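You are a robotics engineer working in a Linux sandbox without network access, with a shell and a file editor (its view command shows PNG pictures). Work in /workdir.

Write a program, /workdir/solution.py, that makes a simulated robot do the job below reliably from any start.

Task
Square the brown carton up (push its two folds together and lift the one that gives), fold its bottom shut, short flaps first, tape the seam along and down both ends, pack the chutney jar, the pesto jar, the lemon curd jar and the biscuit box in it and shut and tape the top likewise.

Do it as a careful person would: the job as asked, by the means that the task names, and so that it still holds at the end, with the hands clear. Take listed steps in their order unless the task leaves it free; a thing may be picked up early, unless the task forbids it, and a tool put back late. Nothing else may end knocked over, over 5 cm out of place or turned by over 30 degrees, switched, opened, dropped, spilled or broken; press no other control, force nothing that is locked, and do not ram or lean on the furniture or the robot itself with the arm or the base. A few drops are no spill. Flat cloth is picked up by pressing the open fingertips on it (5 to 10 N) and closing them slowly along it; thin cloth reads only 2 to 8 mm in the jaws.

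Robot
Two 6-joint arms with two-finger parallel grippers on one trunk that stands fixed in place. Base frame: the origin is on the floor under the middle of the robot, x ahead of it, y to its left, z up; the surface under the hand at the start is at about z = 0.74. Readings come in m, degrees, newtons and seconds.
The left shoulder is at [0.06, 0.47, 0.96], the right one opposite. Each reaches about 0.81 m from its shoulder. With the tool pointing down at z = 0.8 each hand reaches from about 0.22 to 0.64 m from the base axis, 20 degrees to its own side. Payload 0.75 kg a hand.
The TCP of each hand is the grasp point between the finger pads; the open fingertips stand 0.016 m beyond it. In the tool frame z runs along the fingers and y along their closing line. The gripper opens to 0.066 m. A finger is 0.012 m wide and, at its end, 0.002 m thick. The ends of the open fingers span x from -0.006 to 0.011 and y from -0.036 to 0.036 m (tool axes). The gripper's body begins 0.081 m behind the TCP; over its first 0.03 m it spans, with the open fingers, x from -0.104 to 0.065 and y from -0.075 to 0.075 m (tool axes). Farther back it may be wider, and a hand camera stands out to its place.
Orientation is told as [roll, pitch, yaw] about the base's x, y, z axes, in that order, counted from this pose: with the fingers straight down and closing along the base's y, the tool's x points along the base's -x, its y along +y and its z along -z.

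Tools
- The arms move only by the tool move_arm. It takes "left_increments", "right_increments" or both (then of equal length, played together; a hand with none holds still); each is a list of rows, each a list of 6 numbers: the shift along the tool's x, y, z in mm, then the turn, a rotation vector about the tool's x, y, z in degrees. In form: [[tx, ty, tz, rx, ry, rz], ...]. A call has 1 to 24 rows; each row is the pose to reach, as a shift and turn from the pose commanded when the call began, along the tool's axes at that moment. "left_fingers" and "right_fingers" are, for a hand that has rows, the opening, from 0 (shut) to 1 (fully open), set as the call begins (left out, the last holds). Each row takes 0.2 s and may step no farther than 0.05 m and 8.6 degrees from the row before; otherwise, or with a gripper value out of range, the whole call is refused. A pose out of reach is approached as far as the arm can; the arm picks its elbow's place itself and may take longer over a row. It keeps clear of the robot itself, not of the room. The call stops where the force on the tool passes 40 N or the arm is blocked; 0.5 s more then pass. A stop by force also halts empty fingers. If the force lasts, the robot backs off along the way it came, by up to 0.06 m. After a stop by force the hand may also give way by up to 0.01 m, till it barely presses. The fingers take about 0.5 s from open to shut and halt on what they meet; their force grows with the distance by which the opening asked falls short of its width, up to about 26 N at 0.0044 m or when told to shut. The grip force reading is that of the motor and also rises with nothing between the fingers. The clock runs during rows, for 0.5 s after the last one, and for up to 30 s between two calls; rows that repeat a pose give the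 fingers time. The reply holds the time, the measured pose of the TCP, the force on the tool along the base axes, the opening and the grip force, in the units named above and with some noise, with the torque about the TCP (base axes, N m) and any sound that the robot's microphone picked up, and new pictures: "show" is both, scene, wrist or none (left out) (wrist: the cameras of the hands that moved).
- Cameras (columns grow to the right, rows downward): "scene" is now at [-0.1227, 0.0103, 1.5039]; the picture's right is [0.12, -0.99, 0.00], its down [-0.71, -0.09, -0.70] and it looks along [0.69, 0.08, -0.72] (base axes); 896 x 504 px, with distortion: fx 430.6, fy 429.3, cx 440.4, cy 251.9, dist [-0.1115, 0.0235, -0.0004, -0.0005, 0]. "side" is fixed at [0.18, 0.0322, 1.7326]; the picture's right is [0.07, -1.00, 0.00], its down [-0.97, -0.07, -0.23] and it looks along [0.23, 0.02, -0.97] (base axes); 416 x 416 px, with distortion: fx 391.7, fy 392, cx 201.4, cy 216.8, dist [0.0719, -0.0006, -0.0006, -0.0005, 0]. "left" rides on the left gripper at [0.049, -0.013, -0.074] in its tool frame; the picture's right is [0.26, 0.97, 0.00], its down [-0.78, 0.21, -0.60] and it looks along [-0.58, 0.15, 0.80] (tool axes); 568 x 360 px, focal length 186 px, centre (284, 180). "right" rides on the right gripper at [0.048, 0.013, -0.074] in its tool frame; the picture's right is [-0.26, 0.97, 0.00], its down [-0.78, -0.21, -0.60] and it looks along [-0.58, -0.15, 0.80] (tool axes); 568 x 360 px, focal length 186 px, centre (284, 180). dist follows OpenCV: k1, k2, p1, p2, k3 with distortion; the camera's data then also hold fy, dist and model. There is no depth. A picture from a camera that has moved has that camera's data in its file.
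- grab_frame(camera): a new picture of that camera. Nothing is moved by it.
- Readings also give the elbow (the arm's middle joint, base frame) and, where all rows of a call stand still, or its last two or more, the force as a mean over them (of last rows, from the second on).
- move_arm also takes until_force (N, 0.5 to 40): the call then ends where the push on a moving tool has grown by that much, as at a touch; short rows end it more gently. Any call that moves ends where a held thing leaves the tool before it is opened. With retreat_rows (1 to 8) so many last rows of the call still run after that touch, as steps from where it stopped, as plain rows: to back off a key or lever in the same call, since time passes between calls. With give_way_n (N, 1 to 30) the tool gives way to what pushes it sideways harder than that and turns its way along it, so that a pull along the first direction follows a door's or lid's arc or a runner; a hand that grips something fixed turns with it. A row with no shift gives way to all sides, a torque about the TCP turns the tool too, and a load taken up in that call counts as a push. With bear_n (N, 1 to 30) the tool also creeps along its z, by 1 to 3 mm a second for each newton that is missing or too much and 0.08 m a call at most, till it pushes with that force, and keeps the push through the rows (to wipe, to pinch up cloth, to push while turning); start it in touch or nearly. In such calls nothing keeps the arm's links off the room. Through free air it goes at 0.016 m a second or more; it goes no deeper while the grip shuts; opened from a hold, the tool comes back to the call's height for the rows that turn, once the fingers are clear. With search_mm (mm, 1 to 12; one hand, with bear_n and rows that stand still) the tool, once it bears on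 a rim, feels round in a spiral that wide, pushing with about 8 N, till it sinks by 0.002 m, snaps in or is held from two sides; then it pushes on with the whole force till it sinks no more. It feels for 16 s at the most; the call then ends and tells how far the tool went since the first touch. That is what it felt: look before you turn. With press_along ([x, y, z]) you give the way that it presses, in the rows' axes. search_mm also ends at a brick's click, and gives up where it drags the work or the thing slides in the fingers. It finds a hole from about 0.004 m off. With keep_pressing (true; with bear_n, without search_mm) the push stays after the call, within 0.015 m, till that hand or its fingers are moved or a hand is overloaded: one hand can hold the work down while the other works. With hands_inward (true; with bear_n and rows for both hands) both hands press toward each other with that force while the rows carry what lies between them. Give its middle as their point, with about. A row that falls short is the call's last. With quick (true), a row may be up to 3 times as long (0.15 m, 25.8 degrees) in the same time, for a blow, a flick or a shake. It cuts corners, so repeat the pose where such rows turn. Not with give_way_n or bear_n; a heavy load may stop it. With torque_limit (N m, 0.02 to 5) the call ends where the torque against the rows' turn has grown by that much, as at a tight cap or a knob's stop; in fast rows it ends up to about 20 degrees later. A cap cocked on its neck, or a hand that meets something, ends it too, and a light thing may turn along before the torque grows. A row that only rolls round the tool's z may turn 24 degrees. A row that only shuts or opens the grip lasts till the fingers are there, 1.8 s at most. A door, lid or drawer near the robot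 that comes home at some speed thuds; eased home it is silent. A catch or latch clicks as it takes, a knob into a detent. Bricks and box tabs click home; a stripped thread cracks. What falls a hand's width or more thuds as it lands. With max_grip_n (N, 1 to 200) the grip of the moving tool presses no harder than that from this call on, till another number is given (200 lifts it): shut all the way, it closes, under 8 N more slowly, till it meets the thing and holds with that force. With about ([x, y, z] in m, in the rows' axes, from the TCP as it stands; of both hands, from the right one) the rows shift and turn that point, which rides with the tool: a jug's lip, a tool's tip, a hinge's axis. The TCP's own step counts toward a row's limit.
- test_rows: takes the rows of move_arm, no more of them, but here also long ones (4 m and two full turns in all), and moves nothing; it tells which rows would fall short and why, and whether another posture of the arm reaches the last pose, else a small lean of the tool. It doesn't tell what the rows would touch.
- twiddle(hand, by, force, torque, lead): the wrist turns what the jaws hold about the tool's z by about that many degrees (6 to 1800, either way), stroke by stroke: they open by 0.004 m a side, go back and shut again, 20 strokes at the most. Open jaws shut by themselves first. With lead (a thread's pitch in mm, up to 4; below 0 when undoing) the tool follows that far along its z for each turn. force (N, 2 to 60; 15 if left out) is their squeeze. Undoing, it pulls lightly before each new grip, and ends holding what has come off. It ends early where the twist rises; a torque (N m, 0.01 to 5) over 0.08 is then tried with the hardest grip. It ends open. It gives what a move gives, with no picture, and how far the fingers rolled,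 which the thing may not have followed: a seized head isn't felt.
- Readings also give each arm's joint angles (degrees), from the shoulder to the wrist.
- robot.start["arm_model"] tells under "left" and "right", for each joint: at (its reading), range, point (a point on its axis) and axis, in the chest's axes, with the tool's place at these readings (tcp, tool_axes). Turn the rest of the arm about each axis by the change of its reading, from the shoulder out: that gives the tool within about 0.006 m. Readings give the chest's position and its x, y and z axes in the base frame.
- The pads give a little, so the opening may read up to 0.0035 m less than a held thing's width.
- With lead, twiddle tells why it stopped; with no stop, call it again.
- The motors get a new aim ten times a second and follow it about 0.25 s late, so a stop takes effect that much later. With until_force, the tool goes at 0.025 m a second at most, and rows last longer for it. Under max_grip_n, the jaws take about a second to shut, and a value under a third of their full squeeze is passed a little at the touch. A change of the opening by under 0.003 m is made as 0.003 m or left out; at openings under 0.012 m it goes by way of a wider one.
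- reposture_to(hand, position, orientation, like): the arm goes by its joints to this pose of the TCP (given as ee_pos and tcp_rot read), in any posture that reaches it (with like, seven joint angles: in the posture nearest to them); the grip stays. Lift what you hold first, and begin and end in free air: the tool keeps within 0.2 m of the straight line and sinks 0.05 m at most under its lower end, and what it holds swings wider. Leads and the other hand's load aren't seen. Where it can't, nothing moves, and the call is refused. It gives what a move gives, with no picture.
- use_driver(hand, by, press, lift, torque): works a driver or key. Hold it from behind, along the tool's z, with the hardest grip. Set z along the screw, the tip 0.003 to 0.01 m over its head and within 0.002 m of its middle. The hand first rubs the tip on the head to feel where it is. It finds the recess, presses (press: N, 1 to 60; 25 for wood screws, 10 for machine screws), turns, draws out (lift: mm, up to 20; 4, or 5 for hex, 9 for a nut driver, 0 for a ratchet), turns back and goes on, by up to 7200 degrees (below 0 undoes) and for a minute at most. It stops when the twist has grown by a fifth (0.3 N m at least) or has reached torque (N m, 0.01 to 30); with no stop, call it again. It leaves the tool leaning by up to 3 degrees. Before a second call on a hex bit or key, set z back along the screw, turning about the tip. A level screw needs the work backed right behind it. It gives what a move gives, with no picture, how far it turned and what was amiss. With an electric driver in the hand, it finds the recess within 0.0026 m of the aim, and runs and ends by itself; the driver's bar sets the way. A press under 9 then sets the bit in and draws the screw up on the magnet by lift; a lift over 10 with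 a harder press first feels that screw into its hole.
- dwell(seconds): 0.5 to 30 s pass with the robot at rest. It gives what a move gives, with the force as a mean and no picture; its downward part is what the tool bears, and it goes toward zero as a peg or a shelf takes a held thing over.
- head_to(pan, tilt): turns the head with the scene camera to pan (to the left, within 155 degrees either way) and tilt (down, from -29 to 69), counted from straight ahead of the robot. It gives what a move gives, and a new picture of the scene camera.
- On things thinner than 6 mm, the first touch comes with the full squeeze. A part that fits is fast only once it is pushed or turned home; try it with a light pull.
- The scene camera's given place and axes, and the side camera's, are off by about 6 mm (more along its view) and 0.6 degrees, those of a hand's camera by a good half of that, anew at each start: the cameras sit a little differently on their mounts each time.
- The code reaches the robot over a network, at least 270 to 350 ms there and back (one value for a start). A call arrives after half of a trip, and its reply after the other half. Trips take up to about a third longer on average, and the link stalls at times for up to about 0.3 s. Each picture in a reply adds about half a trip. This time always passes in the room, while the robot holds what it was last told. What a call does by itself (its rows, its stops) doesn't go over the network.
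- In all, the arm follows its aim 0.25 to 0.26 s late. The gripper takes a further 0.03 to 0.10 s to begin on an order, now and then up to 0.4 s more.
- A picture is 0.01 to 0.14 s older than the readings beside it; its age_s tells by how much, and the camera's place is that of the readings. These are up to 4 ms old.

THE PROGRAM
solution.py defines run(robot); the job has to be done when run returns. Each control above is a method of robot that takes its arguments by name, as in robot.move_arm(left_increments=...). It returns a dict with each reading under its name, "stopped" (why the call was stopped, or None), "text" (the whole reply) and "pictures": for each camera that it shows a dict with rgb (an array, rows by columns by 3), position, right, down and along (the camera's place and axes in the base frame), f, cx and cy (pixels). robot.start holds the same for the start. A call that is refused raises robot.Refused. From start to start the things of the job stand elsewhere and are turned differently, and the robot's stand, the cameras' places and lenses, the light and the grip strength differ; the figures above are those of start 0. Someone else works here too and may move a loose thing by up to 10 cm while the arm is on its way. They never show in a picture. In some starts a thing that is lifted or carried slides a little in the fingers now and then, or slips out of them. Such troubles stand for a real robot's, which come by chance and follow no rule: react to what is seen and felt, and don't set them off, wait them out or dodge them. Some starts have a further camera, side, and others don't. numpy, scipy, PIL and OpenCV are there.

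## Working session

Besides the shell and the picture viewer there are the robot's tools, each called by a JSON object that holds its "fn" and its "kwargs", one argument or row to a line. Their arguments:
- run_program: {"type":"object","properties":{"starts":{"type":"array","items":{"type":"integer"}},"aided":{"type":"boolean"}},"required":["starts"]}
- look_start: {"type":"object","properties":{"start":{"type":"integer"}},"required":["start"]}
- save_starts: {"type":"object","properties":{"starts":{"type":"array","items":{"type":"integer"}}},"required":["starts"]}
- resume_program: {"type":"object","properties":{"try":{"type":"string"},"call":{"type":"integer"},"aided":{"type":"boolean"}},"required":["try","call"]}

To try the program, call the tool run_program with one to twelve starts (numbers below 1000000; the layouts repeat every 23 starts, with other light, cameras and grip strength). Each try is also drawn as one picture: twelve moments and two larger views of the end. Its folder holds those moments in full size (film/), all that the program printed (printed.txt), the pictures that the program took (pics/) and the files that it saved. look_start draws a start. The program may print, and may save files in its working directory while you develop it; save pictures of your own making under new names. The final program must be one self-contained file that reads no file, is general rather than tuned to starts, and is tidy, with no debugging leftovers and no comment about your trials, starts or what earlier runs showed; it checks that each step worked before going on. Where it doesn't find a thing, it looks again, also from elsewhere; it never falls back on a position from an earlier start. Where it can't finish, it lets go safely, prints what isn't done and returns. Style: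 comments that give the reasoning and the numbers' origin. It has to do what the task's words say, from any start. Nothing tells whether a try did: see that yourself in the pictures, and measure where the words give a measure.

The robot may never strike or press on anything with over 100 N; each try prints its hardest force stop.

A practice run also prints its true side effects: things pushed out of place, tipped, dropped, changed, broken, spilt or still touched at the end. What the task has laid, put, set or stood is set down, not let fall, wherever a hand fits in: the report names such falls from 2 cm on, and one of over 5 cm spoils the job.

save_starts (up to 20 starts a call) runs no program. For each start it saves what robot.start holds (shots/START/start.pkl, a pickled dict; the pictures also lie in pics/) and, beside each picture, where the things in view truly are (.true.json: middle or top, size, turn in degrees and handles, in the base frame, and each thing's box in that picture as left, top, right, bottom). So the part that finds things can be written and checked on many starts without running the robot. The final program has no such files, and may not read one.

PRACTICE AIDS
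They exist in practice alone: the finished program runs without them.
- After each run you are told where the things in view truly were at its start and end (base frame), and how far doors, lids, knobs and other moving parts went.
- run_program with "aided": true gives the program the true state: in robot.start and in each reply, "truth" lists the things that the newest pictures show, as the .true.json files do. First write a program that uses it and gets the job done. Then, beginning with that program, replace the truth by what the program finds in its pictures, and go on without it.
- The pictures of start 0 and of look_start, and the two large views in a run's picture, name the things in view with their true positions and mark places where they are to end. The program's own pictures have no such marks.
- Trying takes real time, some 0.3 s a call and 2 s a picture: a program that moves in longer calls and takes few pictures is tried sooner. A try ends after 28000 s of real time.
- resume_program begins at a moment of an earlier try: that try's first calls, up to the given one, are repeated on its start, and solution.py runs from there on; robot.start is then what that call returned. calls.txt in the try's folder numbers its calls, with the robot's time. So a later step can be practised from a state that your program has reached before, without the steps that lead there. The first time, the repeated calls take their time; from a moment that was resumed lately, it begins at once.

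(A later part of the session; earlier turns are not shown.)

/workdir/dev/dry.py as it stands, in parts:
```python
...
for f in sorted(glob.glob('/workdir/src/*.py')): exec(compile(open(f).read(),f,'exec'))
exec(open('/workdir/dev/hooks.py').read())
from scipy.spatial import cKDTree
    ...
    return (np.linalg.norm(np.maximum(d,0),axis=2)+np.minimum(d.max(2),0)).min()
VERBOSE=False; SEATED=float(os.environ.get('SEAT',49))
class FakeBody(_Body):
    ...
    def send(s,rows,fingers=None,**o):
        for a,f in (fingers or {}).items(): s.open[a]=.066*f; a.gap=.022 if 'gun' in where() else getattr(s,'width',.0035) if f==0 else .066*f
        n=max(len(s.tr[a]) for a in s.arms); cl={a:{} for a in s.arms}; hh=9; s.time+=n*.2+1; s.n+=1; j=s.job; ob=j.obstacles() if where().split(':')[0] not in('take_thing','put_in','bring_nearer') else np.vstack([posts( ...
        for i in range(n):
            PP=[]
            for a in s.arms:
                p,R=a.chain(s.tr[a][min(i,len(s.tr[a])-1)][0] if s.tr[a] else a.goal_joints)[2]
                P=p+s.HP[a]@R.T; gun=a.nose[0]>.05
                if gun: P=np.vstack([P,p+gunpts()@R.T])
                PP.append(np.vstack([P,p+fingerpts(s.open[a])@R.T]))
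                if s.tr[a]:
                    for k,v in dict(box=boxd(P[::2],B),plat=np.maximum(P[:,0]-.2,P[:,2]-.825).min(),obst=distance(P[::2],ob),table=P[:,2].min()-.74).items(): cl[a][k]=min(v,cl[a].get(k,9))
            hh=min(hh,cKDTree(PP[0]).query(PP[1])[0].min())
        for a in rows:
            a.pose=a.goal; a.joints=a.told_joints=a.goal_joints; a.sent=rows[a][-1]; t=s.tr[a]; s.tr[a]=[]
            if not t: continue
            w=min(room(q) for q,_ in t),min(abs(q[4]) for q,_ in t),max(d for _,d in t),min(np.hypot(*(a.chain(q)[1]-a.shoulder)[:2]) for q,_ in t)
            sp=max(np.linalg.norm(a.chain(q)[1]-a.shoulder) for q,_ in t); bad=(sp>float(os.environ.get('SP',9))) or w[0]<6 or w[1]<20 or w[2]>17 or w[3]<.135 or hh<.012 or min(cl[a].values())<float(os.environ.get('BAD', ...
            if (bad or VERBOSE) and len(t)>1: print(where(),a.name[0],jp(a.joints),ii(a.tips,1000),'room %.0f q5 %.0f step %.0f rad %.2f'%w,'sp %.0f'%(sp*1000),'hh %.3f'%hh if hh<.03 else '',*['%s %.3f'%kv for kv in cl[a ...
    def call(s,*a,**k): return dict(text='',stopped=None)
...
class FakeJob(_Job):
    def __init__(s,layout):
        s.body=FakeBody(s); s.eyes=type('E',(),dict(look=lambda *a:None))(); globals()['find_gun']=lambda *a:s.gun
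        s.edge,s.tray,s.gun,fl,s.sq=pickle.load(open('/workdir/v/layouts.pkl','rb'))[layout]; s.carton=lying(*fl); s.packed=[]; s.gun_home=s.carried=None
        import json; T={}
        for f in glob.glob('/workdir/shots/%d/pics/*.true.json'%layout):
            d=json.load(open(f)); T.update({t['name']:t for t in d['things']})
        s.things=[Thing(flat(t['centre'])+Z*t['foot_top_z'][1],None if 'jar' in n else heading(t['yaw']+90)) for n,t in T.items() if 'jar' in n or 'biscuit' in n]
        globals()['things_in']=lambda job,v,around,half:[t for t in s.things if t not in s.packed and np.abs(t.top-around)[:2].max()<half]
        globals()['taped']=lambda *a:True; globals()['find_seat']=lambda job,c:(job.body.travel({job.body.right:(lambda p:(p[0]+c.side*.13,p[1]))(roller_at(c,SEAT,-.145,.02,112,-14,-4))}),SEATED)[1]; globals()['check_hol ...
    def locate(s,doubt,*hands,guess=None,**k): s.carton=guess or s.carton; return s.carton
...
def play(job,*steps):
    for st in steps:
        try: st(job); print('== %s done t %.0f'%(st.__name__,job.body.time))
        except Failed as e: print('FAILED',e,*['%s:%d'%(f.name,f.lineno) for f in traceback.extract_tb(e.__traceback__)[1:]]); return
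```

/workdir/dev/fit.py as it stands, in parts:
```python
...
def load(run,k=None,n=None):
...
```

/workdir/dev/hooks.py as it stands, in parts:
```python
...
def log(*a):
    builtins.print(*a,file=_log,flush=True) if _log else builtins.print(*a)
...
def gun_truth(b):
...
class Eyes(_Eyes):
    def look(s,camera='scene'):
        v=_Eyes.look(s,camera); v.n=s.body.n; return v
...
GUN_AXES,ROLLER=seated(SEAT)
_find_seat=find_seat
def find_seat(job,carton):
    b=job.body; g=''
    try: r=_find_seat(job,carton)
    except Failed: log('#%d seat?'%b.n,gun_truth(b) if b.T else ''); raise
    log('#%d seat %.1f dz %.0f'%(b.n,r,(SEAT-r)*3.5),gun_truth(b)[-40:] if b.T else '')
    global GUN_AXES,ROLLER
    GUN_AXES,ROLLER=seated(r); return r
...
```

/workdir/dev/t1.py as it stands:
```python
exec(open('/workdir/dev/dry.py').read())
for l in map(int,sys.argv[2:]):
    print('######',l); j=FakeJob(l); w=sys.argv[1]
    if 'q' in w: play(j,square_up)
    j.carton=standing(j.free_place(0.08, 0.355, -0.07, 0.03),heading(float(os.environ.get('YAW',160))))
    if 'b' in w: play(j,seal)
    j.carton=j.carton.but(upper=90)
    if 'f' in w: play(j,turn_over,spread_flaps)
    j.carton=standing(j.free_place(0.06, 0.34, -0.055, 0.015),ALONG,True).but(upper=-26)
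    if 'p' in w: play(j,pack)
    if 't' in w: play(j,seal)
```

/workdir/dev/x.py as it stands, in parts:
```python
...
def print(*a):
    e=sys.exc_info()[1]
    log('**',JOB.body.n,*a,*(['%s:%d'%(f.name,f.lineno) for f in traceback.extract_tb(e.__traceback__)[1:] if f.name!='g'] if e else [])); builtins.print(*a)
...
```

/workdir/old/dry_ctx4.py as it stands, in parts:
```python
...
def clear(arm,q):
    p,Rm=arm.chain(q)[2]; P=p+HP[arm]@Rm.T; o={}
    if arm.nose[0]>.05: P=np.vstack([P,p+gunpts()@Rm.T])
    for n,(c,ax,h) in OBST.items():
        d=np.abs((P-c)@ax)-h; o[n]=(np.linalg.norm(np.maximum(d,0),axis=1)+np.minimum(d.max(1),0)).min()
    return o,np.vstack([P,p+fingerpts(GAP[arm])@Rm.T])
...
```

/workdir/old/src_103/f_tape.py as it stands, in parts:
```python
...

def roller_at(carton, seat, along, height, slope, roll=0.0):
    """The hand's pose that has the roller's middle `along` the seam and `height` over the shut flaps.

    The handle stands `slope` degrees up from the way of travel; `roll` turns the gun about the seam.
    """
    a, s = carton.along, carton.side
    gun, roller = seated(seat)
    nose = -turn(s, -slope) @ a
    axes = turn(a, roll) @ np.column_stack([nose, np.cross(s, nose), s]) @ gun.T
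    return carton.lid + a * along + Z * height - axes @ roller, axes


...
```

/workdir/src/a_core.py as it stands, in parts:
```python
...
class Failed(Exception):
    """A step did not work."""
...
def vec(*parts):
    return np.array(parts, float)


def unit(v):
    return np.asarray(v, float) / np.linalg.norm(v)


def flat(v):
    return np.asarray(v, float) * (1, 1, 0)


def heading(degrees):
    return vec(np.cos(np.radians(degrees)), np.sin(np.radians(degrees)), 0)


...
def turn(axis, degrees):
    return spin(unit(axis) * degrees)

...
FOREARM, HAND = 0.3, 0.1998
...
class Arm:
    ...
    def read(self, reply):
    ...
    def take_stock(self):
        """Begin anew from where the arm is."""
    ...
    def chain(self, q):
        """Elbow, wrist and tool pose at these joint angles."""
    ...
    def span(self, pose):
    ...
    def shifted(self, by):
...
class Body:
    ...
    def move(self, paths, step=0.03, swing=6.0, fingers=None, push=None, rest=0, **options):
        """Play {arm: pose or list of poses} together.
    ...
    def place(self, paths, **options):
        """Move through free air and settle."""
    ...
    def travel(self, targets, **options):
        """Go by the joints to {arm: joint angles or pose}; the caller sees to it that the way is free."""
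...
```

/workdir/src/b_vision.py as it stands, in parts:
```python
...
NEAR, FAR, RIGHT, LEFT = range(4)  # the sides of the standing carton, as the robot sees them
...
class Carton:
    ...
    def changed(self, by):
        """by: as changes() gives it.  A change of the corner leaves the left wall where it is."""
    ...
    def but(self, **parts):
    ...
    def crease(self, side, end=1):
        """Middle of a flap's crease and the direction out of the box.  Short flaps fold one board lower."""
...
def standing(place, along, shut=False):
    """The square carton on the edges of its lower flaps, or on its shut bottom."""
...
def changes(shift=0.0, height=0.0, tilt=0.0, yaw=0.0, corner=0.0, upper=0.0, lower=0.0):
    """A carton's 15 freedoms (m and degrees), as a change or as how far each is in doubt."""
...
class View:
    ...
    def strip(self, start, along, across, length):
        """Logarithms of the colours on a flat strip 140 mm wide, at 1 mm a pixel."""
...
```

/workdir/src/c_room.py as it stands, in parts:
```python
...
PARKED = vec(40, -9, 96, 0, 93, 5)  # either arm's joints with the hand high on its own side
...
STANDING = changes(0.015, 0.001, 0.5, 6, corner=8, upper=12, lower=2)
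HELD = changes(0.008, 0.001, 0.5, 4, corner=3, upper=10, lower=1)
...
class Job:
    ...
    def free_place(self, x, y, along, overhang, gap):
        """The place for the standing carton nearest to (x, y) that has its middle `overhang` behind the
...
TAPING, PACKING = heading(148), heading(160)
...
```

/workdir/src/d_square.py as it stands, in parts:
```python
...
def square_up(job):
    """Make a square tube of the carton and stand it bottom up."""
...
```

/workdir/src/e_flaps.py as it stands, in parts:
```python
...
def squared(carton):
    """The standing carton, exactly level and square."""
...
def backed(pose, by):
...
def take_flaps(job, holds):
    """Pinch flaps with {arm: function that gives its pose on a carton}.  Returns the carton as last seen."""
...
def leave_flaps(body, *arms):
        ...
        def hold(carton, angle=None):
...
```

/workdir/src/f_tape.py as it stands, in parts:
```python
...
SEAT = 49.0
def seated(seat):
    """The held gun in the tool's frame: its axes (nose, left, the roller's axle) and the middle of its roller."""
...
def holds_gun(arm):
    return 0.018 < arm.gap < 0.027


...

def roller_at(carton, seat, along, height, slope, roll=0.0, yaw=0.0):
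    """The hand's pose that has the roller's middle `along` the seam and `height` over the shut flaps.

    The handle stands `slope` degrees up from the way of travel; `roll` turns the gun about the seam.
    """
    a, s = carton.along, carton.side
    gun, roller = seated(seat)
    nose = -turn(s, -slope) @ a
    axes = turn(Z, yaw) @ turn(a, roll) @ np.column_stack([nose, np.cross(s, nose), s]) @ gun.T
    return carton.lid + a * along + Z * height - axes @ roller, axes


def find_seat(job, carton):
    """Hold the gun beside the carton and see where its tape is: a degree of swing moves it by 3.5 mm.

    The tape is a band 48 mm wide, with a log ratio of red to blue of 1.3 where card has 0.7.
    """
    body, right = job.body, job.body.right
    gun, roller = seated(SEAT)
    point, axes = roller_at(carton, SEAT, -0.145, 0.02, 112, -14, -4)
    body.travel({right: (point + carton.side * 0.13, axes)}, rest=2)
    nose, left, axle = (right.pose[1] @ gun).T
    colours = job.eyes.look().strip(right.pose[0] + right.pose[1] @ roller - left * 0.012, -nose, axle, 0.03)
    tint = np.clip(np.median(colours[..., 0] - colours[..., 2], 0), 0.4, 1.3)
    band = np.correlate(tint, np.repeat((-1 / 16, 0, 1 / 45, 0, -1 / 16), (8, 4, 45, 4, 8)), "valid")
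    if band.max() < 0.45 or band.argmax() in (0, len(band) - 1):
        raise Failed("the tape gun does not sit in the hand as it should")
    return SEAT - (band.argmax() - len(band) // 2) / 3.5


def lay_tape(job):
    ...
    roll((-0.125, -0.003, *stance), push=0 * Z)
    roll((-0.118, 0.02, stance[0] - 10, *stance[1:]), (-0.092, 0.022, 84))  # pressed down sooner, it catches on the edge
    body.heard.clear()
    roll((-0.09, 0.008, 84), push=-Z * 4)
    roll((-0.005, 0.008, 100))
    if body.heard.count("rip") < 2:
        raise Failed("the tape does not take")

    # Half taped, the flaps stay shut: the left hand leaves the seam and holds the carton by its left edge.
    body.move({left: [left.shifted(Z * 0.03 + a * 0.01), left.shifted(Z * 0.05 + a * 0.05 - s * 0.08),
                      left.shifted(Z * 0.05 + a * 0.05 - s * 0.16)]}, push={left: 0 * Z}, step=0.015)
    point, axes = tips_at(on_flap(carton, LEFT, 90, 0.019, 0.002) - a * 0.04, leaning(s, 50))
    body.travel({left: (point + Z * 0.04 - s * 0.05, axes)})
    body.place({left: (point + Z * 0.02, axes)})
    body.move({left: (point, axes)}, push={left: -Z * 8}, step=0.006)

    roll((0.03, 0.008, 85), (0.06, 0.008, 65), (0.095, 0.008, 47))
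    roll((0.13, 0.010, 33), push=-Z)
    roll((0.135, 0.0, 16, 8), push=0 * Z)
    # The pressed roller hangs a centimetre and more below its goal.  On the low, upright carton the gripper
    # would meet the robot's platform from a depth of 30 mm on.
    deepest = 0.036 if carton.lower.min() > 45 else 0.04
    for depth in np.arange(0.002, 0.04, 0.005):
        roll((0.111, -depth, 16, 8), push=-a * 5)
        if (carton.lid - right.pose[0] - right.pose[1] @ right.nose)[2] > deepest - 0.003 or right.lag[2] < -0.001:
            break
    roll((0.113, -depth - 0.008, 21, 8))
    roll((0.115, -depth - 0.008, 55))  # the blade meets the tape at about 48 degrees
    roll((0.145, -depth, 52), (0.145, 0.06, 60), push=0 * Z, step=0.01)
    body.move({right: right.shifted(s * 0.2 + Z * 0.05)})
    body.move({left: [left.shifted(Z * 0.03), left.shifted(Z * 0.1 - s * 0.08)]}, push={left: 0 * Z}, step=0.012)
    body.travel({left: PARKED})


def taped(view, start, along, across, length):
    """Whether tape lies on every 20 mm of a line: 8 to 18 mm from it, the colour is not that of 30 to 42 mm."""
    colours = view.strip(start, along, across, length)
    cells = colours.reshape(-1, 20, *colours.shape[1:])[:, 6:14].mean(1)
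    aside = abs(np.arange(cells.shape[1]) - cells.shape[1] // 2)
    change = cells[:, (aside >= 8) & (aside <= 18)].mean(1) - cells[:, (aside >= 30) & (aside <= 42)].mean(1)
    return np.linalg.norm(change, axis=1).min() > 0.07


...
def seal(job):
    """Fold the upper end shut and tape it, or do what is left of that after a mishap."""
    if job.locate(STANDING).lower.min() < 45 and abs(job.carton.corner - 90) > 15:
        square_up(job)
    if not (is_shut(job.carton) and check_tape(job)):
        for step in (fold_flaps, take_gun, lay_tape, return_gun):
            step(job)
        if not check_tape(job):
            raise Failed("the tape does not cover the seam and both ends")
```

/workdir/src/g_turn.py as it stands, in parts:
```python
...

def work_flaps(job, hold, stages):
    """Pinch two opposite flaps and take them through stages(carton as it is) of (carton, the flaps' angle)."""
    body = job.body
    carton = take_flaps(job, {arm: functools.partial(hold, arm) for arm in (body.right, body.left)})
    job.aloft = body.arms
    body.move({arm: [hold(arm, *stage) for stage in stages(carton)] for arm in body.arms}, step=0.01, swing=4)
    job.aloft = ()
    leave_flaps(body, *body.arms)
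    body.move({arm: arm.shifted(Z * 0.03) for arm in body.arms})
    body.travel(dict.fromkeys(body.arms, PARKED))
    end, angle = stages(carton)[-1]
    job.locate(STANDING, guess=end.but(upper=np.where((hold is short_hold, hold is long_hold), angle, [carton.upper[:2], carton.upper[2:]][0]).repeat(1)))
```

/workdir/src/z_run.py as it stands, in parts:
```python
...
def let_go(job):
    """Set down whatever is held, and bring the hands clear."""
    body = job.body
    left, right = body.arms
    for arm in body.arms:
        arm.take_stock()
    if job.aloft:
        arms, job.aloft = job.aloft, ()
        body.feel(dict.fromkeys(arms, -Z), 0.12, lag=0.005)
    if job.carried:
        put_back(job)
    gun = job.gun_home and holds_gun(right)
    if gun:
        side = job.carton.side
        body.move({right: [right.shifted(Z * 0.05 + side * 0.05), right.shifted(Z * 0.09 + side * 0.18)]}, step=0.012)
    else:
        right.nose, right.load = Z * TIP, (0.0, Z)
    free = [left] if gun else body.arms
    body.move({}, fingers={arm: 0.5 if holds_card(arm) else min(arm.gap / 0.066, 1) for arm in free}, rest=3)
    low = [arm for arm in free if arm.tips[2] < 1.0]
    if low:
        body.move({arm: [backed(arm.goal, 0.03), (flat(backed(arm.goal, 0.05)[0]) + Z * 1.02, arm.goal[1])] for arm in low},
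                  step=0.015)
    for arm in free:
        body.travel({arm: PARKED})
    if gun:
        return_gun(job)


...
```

```bash
cd /workdir && python3 - <<'E'
def sub(f,a,b,n=1):
    s=open('src/'+f).read(); assert s.count(a)>=1,(f,a); assert n==0 or s.count(a)==n,(f,a,s.count(a)); open('src/'+f,'w').write(s.replace(a,b))
s=open('src/g_turn.py').read(); a=s.index("def work_flaps(")
open('src/g_turn.py','w').write(s[:a]+'''def take_both(job, hold):
    return take_flaps(job, {arm: functools.partial(hold, arm) for arm in job.body.arms[::-1]})


def bend_both(job, hold, stages):
    """Take the two pinched flaps through stages of (carton, the flaps' angle), and let them go."""
    body = job.body
    job.aloft = body.arms
    body.move({arm: [hold(arm, *stage) for stage in stages] for arm in body.arms}, step=0.01, swing=4)
    job.aloft = ()
    leave_flaps(body, *body.arms)
    body.move({arm: arm.shifted(Z * 0.03) for arm in body.arms})
    body.travel(dict.fromkeys(body.arms, PARKED))


def spread_flaps(job):
    """Carry the carton by its long flaps to where it is packed, and bend all four flaps out by 55 degrees.

    They come back to about 27, which lets the hand in.  Opposite flaps are bent together, or the carton would rise.
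    """
    ahead = max(0, job.edge + 0.06 - 0.34)  # farther ahead it has to be farther left too, for the left hand to reach it
    goal = standing(job.free_place(0.34, -0.055 + ahead, PACKING, 0.06, 0.015), PACKING, shut=True)
    carton, raised = take_both(job, long_hold), changes(height=0.008)
    bend_both(job, long_hold, [(carton.changed(raised), -10), (goal.changed(raised), -15), (goal, -35), (goal, -56), (goal, -28)])
    job.locate(STANDING, guess=goal.but(upper=(*carton.upper[:2], -26, -26)))
    carton = take_both(job, short_hold)
    bend_both(job, short_hold, [(carton, angle) for angle in (-15, -30, -42, -54, -40, -28)])
    if job.locate(STANDING, guess=carton.but(upper=-26)).upper.max() > -15:
        raise Failed("the top flaps do not stay spread")


def draw_aside(job):
    """Slide the packed carton by its long flaps to where it is taped."""
    goal = standing(job.free_place(0.34, -0.12, TAPING, 0.065, 0.03), TAPING, shut=True)
    for _ in range(3):
        if np.linalg.norm(job.carton.crease(FAR)[0] - goal.crease(FAR)[0]) < 0.02:
            return
        carton = take_both(job, long_hold)
        bend_both(job, long_hold, [(carton, -22), (goal, -22)])
        job.locate(STANDING, guess=goal.but(upper=carton.upper))
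    raise Failed("the packed carton does not follow the hands")
''')
sub('f_tape.py','''    if job.locate(STANDING).lower.min() < 45 and abs(job.carton.corner - 90) > 15:
        square_up(job)
''','''    if job.locate(STANDING).lower.min() < 45:
        if abs(job.carton.corner - 90) > 15:
            square_up(job)
    elif job.carton.upper.max() < 10:
        draw_aside(job)
''')
sub('f_tape.py','return 0.018 < arm.gap < 0.027','return 0.018 < arm.gap < 0.04  # the handle reads 22 mm, and more when it is askew')
sub('f_tape.py','slope, roll=0.0, yaw=0.0):','slope, roll=0.0):')
sub('f_tape.py','axes = turn(Z, yaw) @ turn(a, roll)','axes = turn(a, roll)')
s=open('src/f_tape.py').read(); a=s.index("def find_seat("); b=s.index("    # Half taped, the flaps")
open('src/f_tape.py','w').write(s[:a]+'''def find_seat(job, seat):
    """See where the held gun's tape is, from a guess of the seat: a degree of swing moves it by 3 mm.

    The tape is a band 48 mm wide, with a log ratio of red to blue of 1.3 where card has 0.7.
    """
    point, axes = job.body.right.pose
    gun, roller = seated(seat)
    nose, left, axle = (axes @ gun).T
    colours = job.eyes.look().strip(point + axes @ roller - left * 0.01 - nose * 0.012, -nose, axle, 0.025)
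    tint = np.clip(np.median(colours[..., 0] - colours[..., 2], 0), 0.4, 1.3)
    band = np.correlate(tint, np.repeat((-1 / 16, 0, 1 / 45, 0, -1 / 16), (8, 4, 45, 4, 8)), "valid")
    if band.max() < 0.45 or band.argmax() in (0, len(band) - 1):
        return None
    return seat - (band.argmax() - len(band) // 2) / 3.2


def lay_tape(job):
    """Lay the tape up the far wall, along the seam and down the near wall, and cut it there.

    The roller (12 mm radius) touches a wall 115 mm from the middle.  The gun lays tape only while its handle
    is within 110 degrees of the way of travel and the roller presses with some 5 N; every 20 mm are heard to
    rip off the roll.
    """
    body = job.body
    left, right = body.arms
    carton = squared(job.locate(HELD, guess=job.carton.but(upper=90)))
    a, s = carton.along, carton.side
    point, axes = roller_at(carton, SEAT, -0.145, 0.02, 112, -14)
    body.travel({right: (point + s * 0.13, axes)}, rest=2)
    seat = find_seat(job, SEAT)
    if seat is None:
        raise Failed("the tape gun does not sit in the hand as it should")
    right.nose = seated(seat)[1]

    def roll(*stages, push=None, step=0.005):
        body.move({right: [roller_at(carton, seat, *stage) for stage in stages]}, step=step, swing=3,
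                  push=None if push is None else {right: push})

    # On the far wall a steady push pries the jaws open, so the tape is dabbed on, with the handle as flat as
    # the arm allows: with the wrist more than 0.52 m out, a weak shoulder no longer lifts the gun.  The harder
    # the dab, the farther the roller sinks.
    for slope in range(136, 110, -2):
        pose = roller_at(carton, seat, -0.13, -0.02, slope, -14)
        if right.span(pose) < 0.57 and np.linalg.norm(flat(backed(pose, HAND)[0] - right.shoulder)) < 0.52:
            break
    roll((-0.14, -0.038, slope, -14), step=0.02)
    body.place({right: roller_at(carton, seat, -0.13, -0.038, slope, -14)})
    for height in (-0.038, -0.021, -0.002):
        for force, sink in ((6, 0), (8, 0.004), (9, 0.009)):
            roll((-0.128, height + sink, slope, -14), push=0 * Z, step=0.01)
            body.heard.clear()
            roll((-0.112, height + sink, slope, -14), push=a * force, step=0.03)
            if body.heard:
                break
    roll((-0.125, 0.002, slope, -14), push=0 * Z)
    roll((-0.118, 0.025, slope - 12, -14), (-0.085, 0.024, 84))  # pressed down sooner, it catches on the edge
    seat = find_seat(job, seat) or seat  # hard dabs swing the gun
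    body.place({right: roller_at(carton, seat, -0.085, 0.024, 84)})
    body.heard.clear()
    roll((-0.085, 0.008, 84), push=-Z * 4)
    roll((-0.005, 0.008, 100))
    if body.heard.count("rip") < 2:
        raise Failed("the tape does not take")

'''+s[b:])
sub('f_tape.py','''    roll((0.135, 0.0, 16, 8), push=0 * Z)
    # The pressed roller hangs a centimetre and more below its goal.  On the low, upright carton the gripper
    # would meet the robot's platform from a depth of 30 mm on.
    deepest = 0.036 if carton.lower.min() > 45 else 0.04
    for depth in np.arange(0.002, 0.04, 0.005):
        roll((0.111, -depth, 16, 8), push=-a * 5)
''','''    # The pressed roller hangs a centimetre and more below its goal.  On the low, upright carton the gripper is
    # rolled up to clear the robot's platform down to a depth of 36 mm; on the high one down, to spare the shoulder.
    deepest, lean = (0.036, 8) if carton.lower.min() > 45 else (0.04, -8)
    roll((0.135, 0.0, 16, lean), push=0 * Z)
    for depth in np.arange(0.002, 0.04, 0.005):
        roll((0.111, -depth, 16, lean), push=-a * 5)
''')
sub('f_tape.py','roll((0.113, -depth - 0.008, 21, 8))','roll((0.113, -depth - 0.008, 21, lean))')
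sub('z_run.py','''        arm.take_stock()
''','''        arm.take_stock()
        arm.lost = True  # an overloaded arm gives way without saying so
''')
# dev tools
h=open('dev/hooks.py').read(); a=h.index("def find_seat(job,carton):"); b=h.index("def taped(")
open('dev/hooks.py','w').write(h[:a]+'''def find_seat(job,seat):
    global GUN_AXES,ROLLER
    b=job.body; r=_find_seat(job,seat)
    log('#%d seat %s dz %s'%(b.n,r and round(r,1),r and round((seat-r)*3.5)),gun_truth(b)[-40:] if b.T else '')
    if r: GUN_AXES,ROLLER=seated(r)
    return r
'''+h[b:])
d=open('dev/dry.py').read(); a=d.index("globals()['find_seat']="); b=d.index("globals()['check_hold']")
d=d[:a]+"globals()['find_seat']=lambda job,c:SEATED; "+d[b:]
d=d.replace("bad=(sp>","mo=max(mom(a,q) for q,_ in t); bad=mo>float(os.environ.get('MO',1.03)) or (sp>").replace("'sp %.0f'%(sp*1000),","'sp %.0f m%.2f'%(sp*1000,mo),")
d=d.replace("VERBOSE=False;","""def mom(R,q):
    e,w,(t,ax)=R.chain(q); u=unit(flat(w-R.shoulder)); x=lambda v:(v-R.shoulder)@u
    return .79*x(e)*.7+.74*x(e+(w-e)*.63)+.9*x(w+ax[:,2]*.09)+R.load[0]/10*x(t+ax@R.load[1])
VERBOSE=False;""")
open('dev/dry.py','w').write(d)
open('dev/t1.py','w').write('''exec(open('/workdir/dev/dry.py').read())
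for l in map(int,sys.argv[2:]):
    print('######',l); j=FakeJob(l); w=sys.argv[1]
    if 'q' in w: play(j,square_up)
    j.carton=standing(j.free_place(0.355, -0.09, TAPING, 0.08, 0.03)+vec(float(os.environ.get('DX',0)),0,0),heading(float(os.environ.get('YAW',148))))
    if 'b' in w: play(j,seal)
    j.carton=j.carton.but(upper=90)
    if 'f' in w: play(j,turn_over,spread_flaps)
    j.carton=standing(j.free_place(0.34, -0.055+max(0,j.edge-.28), PACKING, 0.06, 0.015),PACKING,True).but(upper=-26)
    if 'p' in w: play(j,pack)
    if 't' in w: play(j,seal)
''')
E
python3 dev/t1.py qbft 0 8 2>&1 | cut -c1-170
```

```text
###### 0
bend_square:313 l   61   46   34   -3  105   68 (332 10 969) room 21 q5 55 step 9 rad 0.44 sp 594 m0.96 hh 0.006
bend_square:313 r   49   12   89    5   75   40 (329 -136 969) room 49 q5 75 step 1 rad 0.41 sp 487 m0.71 hh 0.006
== square_up done t 128
loosen_short_flaps:73 r   52   19   89  -27   56    2 (437 -124 943) room 49 q5 56 step 6 rad 0.44 sp 498 m0.78  box 0.000
loosen_short_flaps:73 r   52   19   89   29   62  -15 (289 -31 943) room 46 q5 60 step 5 rad 0.44 sp 481 m0.77  box 0.005
fold_short_flaps:126 l   75   26   82  -37   46   63 (303 -58 942) room 44 q5 46 step 1 rad 0.47 sp 494 m0.84 hh 0.004
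fold_short_flaps:126 r   49   22   76    0   81   -9 (363 -116 953) room 44 q5 81 step 1 rad 0.47 sp 512 m0.78 hh 0.004
fold_short_flaps:126 l   75   27   85  -45   42   70 (308 -60 933) room 43 q5 42 step 4 rad 0.47 sp 489 m0.84 hh 0.005
fold_short_flaps:126 r   51   22   78    0   80   -7 (354 -111 948) room 45 q5 80 step 1 rad 0.46 sp 509 m0.78 hh 0.005
fold_short_flaps:126 l   76   28   88  -54   39   80 (310 -62 923) room 42 q5 39 step 5 rad 0.46 sp 479 m0.83 hh 0.005
fold_short_flaps:126 r   51   23   79    0   78   -7 (350 -108 937) room 47 q5 78 step 1 rad 0.46 sp 505 m0.77 hh 0.005
fold_short_flaps:126 l   76   28   90  -60   38   86 (311 -63 916) room 42 q5 38 step 3 rad 0.46 sp 471 m0.83 hh 0.005
fold_short_flaps:126 r   52   23   81    0   76   -6 (347 -106 926) room 47 q5 76 step 1 rad 0.46 sp 500 m0.78 hh 0.005
fold_left_flap:181 l   38   49   60   80   81  -17 (383 -44 975) room 21 q5 81 step 1 rad 0.55 sp 553 m0.98 hh 0.010
fold_left_flap:181 l   39   49   59   81   80  -17 (378 -53 970) room 21 q5 80 step 1 rad 0.55 sp 553 m0.98 hh 0.008
fold_left_flap:181 l   40   50   59   81   79  -18 (374 -60 963) room 20 q5 79 step 0 rad 0.55 sp 554 m0.99 hh 0.008
fold_left_flap:181 l   40   51   59   81   78  -18 (370 -67 955) room 19 q5 78 step 0 rad 0.55 sp 554 m0.99 hh 0.012
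fold_right_flap:205 r   40   10  109   31   40   54 (372 -120 920) room 60 q5 40 step 1 rad 0.37 sp 401 m0.63  box 0.001
lay_tape:156 l   36   55   34   51   85  -89 (446 -20 958) room 15 q5 40 step 6 rad 0.36 sp 594 m1.03 
lay_tape:157 l   41   57   34   52   79  -89 (420 -62 938) room 13 q5 79 step 3 rad 0.58 sp 594 m1.04 
lay_tape:158 l   41   59   33   51   80  -88 (420 -62 918) room 11 q5 80 step 1 rad 0.58 sp 595 m1.05 
lay_tape:174 l   33   50   33   53   88  -91 (462 6 1018) room 12 q5 80 step 1 rad 0.57 sp 595 m1.05 
== seal done t 414
turn_over:34 r   32   39  151  150   93  -50 (317 -181 843) room 18 q5 70 step 6 rad 0.16 sp 210 m0.52  plat -0.005
turn_over:38 r   36   38  148  154   90  -48 (324 -162 843) room 21 q5 90 step 1 rad 0.19 sp 225 m0.54  plat -0.003
turn_over:39 r   36   38  148  154   90  -48 (324 -162 843) room 21 q5 90 step 0 rad 0.20 sp 225 m0.54  plat 0.003
turn_over:41 r   36   30  150  154   85  -45 (324 -162 871) room 21 q5 85 step 3 rad 0.20 sp 221 m0.53  plat 0.003
== turn_over done t 462
== spread_flaps done t 514
fold_short_flaps:126 l   78   35   80  -43   43   72 (284 -85 875) room 35 q5 43 step 1 rad 0.49 sp 499 m0.89 hh 0.010 box 0.017
fold_short_flaps:126 r   47   20   93    0   66  -11 (355 -150 884) room 50 q5 66 step 1 rad 0.43 sp 458 m0.73 hh 0.010
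fold_short_flaps:126 l   77   37   80  -45   41   74 (289 -88 867) room 33 q5 41 step 1 rad 0.49 sp 501 m0.90 hh 0.005 box 0.007
fold_short_flaps:126 r   49   20   94    0   65   -9 (346 -145 879) room 50 q5 65 step 1 rad 0.43 sp 455 m0.73 hh 0.005
fold_short_flaps:126 l   78   38   82  -54   39   83 (293 -91 858) room 32 q5 39 step 5 rad 0.49 sp 497 m0.90 hh 0.005 box 0.008
fold_short_flaps:126 r   50   21   95    0   64   -8 (338 -140 872) room 49 q5 64 step 1 rad 0.43 sp 452 m0.72 hh 0.005
fold_short_flaps:126 l   78   39   84  -64   37   93 (296 -92 847) room 31 q5 37 step 5 rad 0.49 sp 490 m0.90 hh 0.005 box 0.006
fold_short_flaps:126 r   50   22   96    0   62   -8 (334 -138 862) room 48 q5 62 step 1 rad 0.43 sp 448 m0.73 hh 0.005
fold_short_flaps:126 l   79   40   85  -68   37   97 (296 -93 843) room 30 q5 37 step 2 rad 0.48 sp 486 m0.90 hh 0.005 box 0.005 plat 0.017
fold_short_flaps:126 r   51   22   97    0   60   -7 (332 -136 850) room 48 q5 60 step 1 rad 0.43 sp 445 m0.73 hh 0.005
fold_left_flap:181 l   41   57   58   83   77  -23 (368 -74 902) room 13 q5 77 step 1 rad 0.56 sp 557 m1.01 hh 0.010
fold_left_flap:181 l   42   58   57   83   76  -23 (363 -83 897) room 12 q5 76 step 1 rad 0.56 sp 559 m1.01 hh 0.008 box 0.017
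fold_left_flap:181 l   43   59   56   83   75  -23 (359 -90 890) room 11 q5 75 step 1 rad 0.56 sp 561 m1.02 hh 0.008 box 0.007
fold_left_flap:181 l   44   61   55   84   74  -23 (355 -97 882) room 9 q5 74 step 1 rad 0.56 sp 563 m1.02 hh 0.012 box -0.001
fold_left_flap:185 l   46   60   53   73   69  -16 (349 -106 863) room 9 q5 69 step 6 rad 0.56 sp 567 m1.03 
fold_left_flap:185 l   49   59   48   55   67   -3 (347 -108 847) room 11 q5 67 step 6 rad 0.57 sp 576 m1.04 
fold_right_flap:205 r   37   13  121   46   28   34 (357 -150 847) room 57 q5 28 step 2 rad 0.34 sp 350 m0.61  box 0.003
hold_seam:226 l   46   51   49   51   73    1 (368 -74 909) room 12 q5 67 step 1 rad 0.57 sp 577 m1.04 
lay_tape:156 l   39   62   34   51   79  -91 (431 -50 885) room 8 q5 32 step 6 rad 0.38 sp 594 m1.06 
lay_tape:157 l   44   64   34   53   73  -93 (405 -92 865) room 6 q5 73 step 4 rad 0.59 sp 594 m1.07 
lay_tape:158 l   44   66   33   53   73  -93 (405 -92 845) room 4 q5 73 step 1 rad 0.59 sp 595 m1.08 
lay_tape:174 l   36   57   33   52   85  -90 (447 -24 945) room 5 q5 73 step 2 rad 0.58 sp 595 m1.07 
== seal done t 801
###### 8
drag_flat:148 l   56   55   38    0   74    0 (405 -51 850) room 15 q5 74 step 3 rad 0.33 sp 589 m1.04 
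drag_flat:149 l   56   60   44    0   64    0 (405 -51 775) room 10 q5 64 step 4 rad 0.58 sp 585 m1.05 
drag_flat:154 l   59   58   54    0   57    0 (370 -55 750) room 9 q5 56 step 2 rad 0.56 sp 578 m1.05 
lift_tube:272 r   45    0  104    0   76  -23 (310 -223 969) room 19 q5 26 step 17 rad 0.20 sp 448 m0.59 
bend_square:313 l   61   46   34   -3  105   68 (332 10 969) room 21 q5 55 step 9 rad 0.44 sp 594 m0.96 hh 0.006
bend_square:313 r   49   12   89    5   75   40 (329 -136 969) room 49 q5 75 step 1 rad 0.41 sp 487 m0.71 hh 0.006
== square_up done t 134
loosen_short_flaps:73 r   52   19   89  -27   56    2 (437 -124 943) room 49 q5 56 step 6 rad 0.44 sp 498 m0.78  box 0.000
loosen_short_flaps:73 r   52   19   89   29   62  -15 (289 -31 943) room 46 q5 60 step 5 rad 0.44 sp 481 m0.77  box 0.005
fold_short_flaps:126 l   75   26   82  -37   46   63 (303 -58 942) room 44 q5 46 step 1 rad 0.47 sp 494 m0.84 hh 0.004
fold_short_flaps:126 r   49   22   76    0   81   -9 (363 -116 953) room 44 q5 81 step 1 rad 0.47 sp 512 m0.78 hh 0.004
fold_short_flaps:126 l   75   27   85  -45   42   70 (308 -60 933) room 43 q5 42 step 4 rad 0.47 sp 489 m0.84 hh 0.005
fold_short_flaps:126 r   51   22   78    0   80   -7 (354 -111 948) room 45 q5 80 step 1 rad 0.46 sp 509 m0.78 hh 0.005
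fold_short_flaps:126 l   76   28   88  -54   39   80 (310 -62 923) room 42 q5 39 step 5 rad 0.46 sp 479 m0.83 hh 0.005
fold_short_flaps:126 r   51   23   79    0   78   -7 (350 -108 937) room 47 q5 78 step 1 rad 0.46 sp 505 m0.77 hh 0.005
fold_short_flaps:126 l   76   28   90  -60   38   86 (311 -63 916) room 42 q5 38 step 3 rad 0.46 sp 471 m0.83 hh 0.005
fold_short_flaps:126 r   52   23   81    0   76   -6 (347 -106 926) room 47 q5 76 step 1 rad 0.46 sp 500 m0.78 hh 0.005
fold_left_flap:181 l   38   49   60   80   81  -17 (383 -44 975) room 21 q5 81 step 1 rad 0.55 sp 553 m0.98 hh 0.010
fold_left_flap:181 l   39   49   59   81   80  -17 (378 -53 970) room 21 q5 80 step 1 rad 0.55 sp 553 m0.98 hh 0.008
fold_left_flap:181 l   40   50   59   81   79  -18 (374 -60 963) room 20 q5 79 step 0 rad 0.55 sp 554 m0.99 hh 0.008
fold_left_flap:181 l   40   51   59   81   78  -18 (370 -67 955) room 19 q5 78 step 0 rad 0.55 sp 554 m0.99 hh 0.012
fold_right_flap:205 r   40   10  109   31   40   54 (372 -120 920) room 60 q5 40 step 1 rad 0.37 sp 401 m0.63  box 0.001
lay_tape:156 l   36   55   34   51   85  -89 (446 -20 958) room 15 q5 40 step 6 rad 0.36 sp 594 m1.03 
lay_tape:157 l   41   57   34   52   79  -89 (420 -62 938) room 13 q5 79 step 3 rad 0.58 sp 594 m1.04 
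lay_tape:158 l   41   59   33   51   80  -88 (420 -62 918) room 11 q5 80 step 1 rad 0.58 sp 595 m1.05 
lay_tape:174 l   33   50   33   53   88  -91 (462 6 1018) room 12 q5 80 step 1 rad 0.57 sp 595 m1.05 
== seal done t 425
turn_over:34 r   32   39  151  150   93  -50 (317 -181 843) room 18 q5 70 step 6 rad 0.16 sp 210 m0.52  plat -0.005
turn_over:38 r   36   38  148  154   90  -48 (324 -162 843) room 21 q5 90 step 1 rad 0.19 sp 225 m0.54  plat -0.003
turn_over:39 r   36   38  148  154   90  -48 (324 -162 843) room 21 q5 90 step 0 rad 0.20 sp 225 m0.54  plat 0.003
turn_over:41 r   36   30  150  154   85  -45 (324 -162 871) room 21 q5 85 step 3 rad 0.20 sp 221 m0.53  plat 0.003
== turn_over done t 473
== spread_flaps done t 524
fold_short_flaps:126 l   78   35   80  -43   43   72 (284 -85 875) room 35 q5 43 step 1 rad 0.49 sp 499 m0.89 hh 0.010 box 0.017
fold_short_flaps:126 r   47   20   93    0   66  -11 (355 -150 884) room 50 q5 66 step 1 rad 0.43 sp 458 m0.73 hh 0.010
fold_short_flaps:126 l   77   37   80  -45   41   74 (289 -88 867) room 33 q5 41 step 1 rad 0.49 sp 501 m0.90 hh 0.005 box 0.007
fold_short_flaps:126 r   49   20   94    0   65   -9 (346 -145 879) room 50 q5 65 step 1 rad 0.43 sp 455 m0.73 hh 0.005
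fold_short_flaps:126 l   78   38   82  -54   39   83 (293 -91 858) room 32 q5 39 step 5 rad 0.49 sp 497 m0.90 hh 0.005 box 0.008
fold_short_flaps:126 r   50   21   95    0   64   -8 (338 -140 872) room 49 q5 64 step 1 rad 0.43 sp 452 m0.72 hh 0.005
fold_short_flaps:126 l   78   39   84  -64   37   93 (296 -92 847) room 31 q5 37 step 5 rad 0.49 sp 490 m0.90 hh 0.005 box 0.006
fold_short_flaps:126 r   50   22   96    0   62   -8 (334 -138 862) room 48 q5 62 step 1 rad 0.43 sp 448 m0.73 hh 0.005
fold_short_flaps:126 l   79   40   85  -68   37   97 (296 -93 843) room 30 q5 37 step 2 rad 0.48 sp 486 m0.90 hh 0.005 box 0.005 plat 0.017
fold_short_flaps:126 r   51   22   97    0   60   -7 (332 -136 850) room 48 q5 60 step 1 rad 0.43 sp 445 m0.73 hh 0.005
fold_left_flap:181 l   41   57   58   83   77  -23 (368 -74 902) room 13 q5 77 step 1 rad 0.56 sp 557 m1.01 hh 0.010
fold_left_flap:181 l   42   58   57   83   76  -23 (363 -83 897) room 12 q5 76 step 1 rad 0.56 sp 559 m1.01 hh 0.008 box 0.017
fold_left_flap:181 l   43   59   56   83   75  -23 (359 -90 890) room 11 q5 75 step 1 rad 0.56 sp 561 m1.02 hh 0.008 box 0.007
fold_left_flap:181 l   44   61   55   84   74  -23 (355 -97 882) room 9 q5 74 step 1 rad 0.56 sp 563 m1.02 hh 0.012 box -0.001
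fold_left_flap:185 l   46   60   53   73   69  -16 (349 -106 863) room 9 q5 69 step 6 rad 0.56 sp 567 m1.03 
fold_left_flap:185 l   49   59   48   55   67   -3 (347 -108 847) room 11 q5 67 step 6 rad 0.57 sp 576 m1.04 
fold_right_flap:205 r   37   13  121   46   28   34 (357 -150 847) room 57 q5 28 step 2 rad 0.34 sp 350 m0.61  box 0.003
hold_seam:226 l   46   51   49   51   73    1 (368 -74 909) room 12 q5 67 step 1 rad 0.57 sp 577 m1.04 
lay_tape:156 l   39   62   34   51   79  -91 (431 -50 885) room 8 q5 32 step 6 rad 0.38 sp 594 m1.06 
lay_tape:157 l   44   64   34   53   73  -93 (405 -92 865) room 6 q5 73 step 4 rad 0.59 sp 594 m1.07 
lay_tape:158 l   44   66   33   53   73  -93 (405 -92 845) room 4 q5 73 step 1 rad 0.59 sp 595 m1.08 
lay_tape:174 l   36   57   33   52   85  -90 (447 -24 945) room 5 q5 73 step 2 rad 0.58 sp 595 m1.07 
== seal done t 817
```

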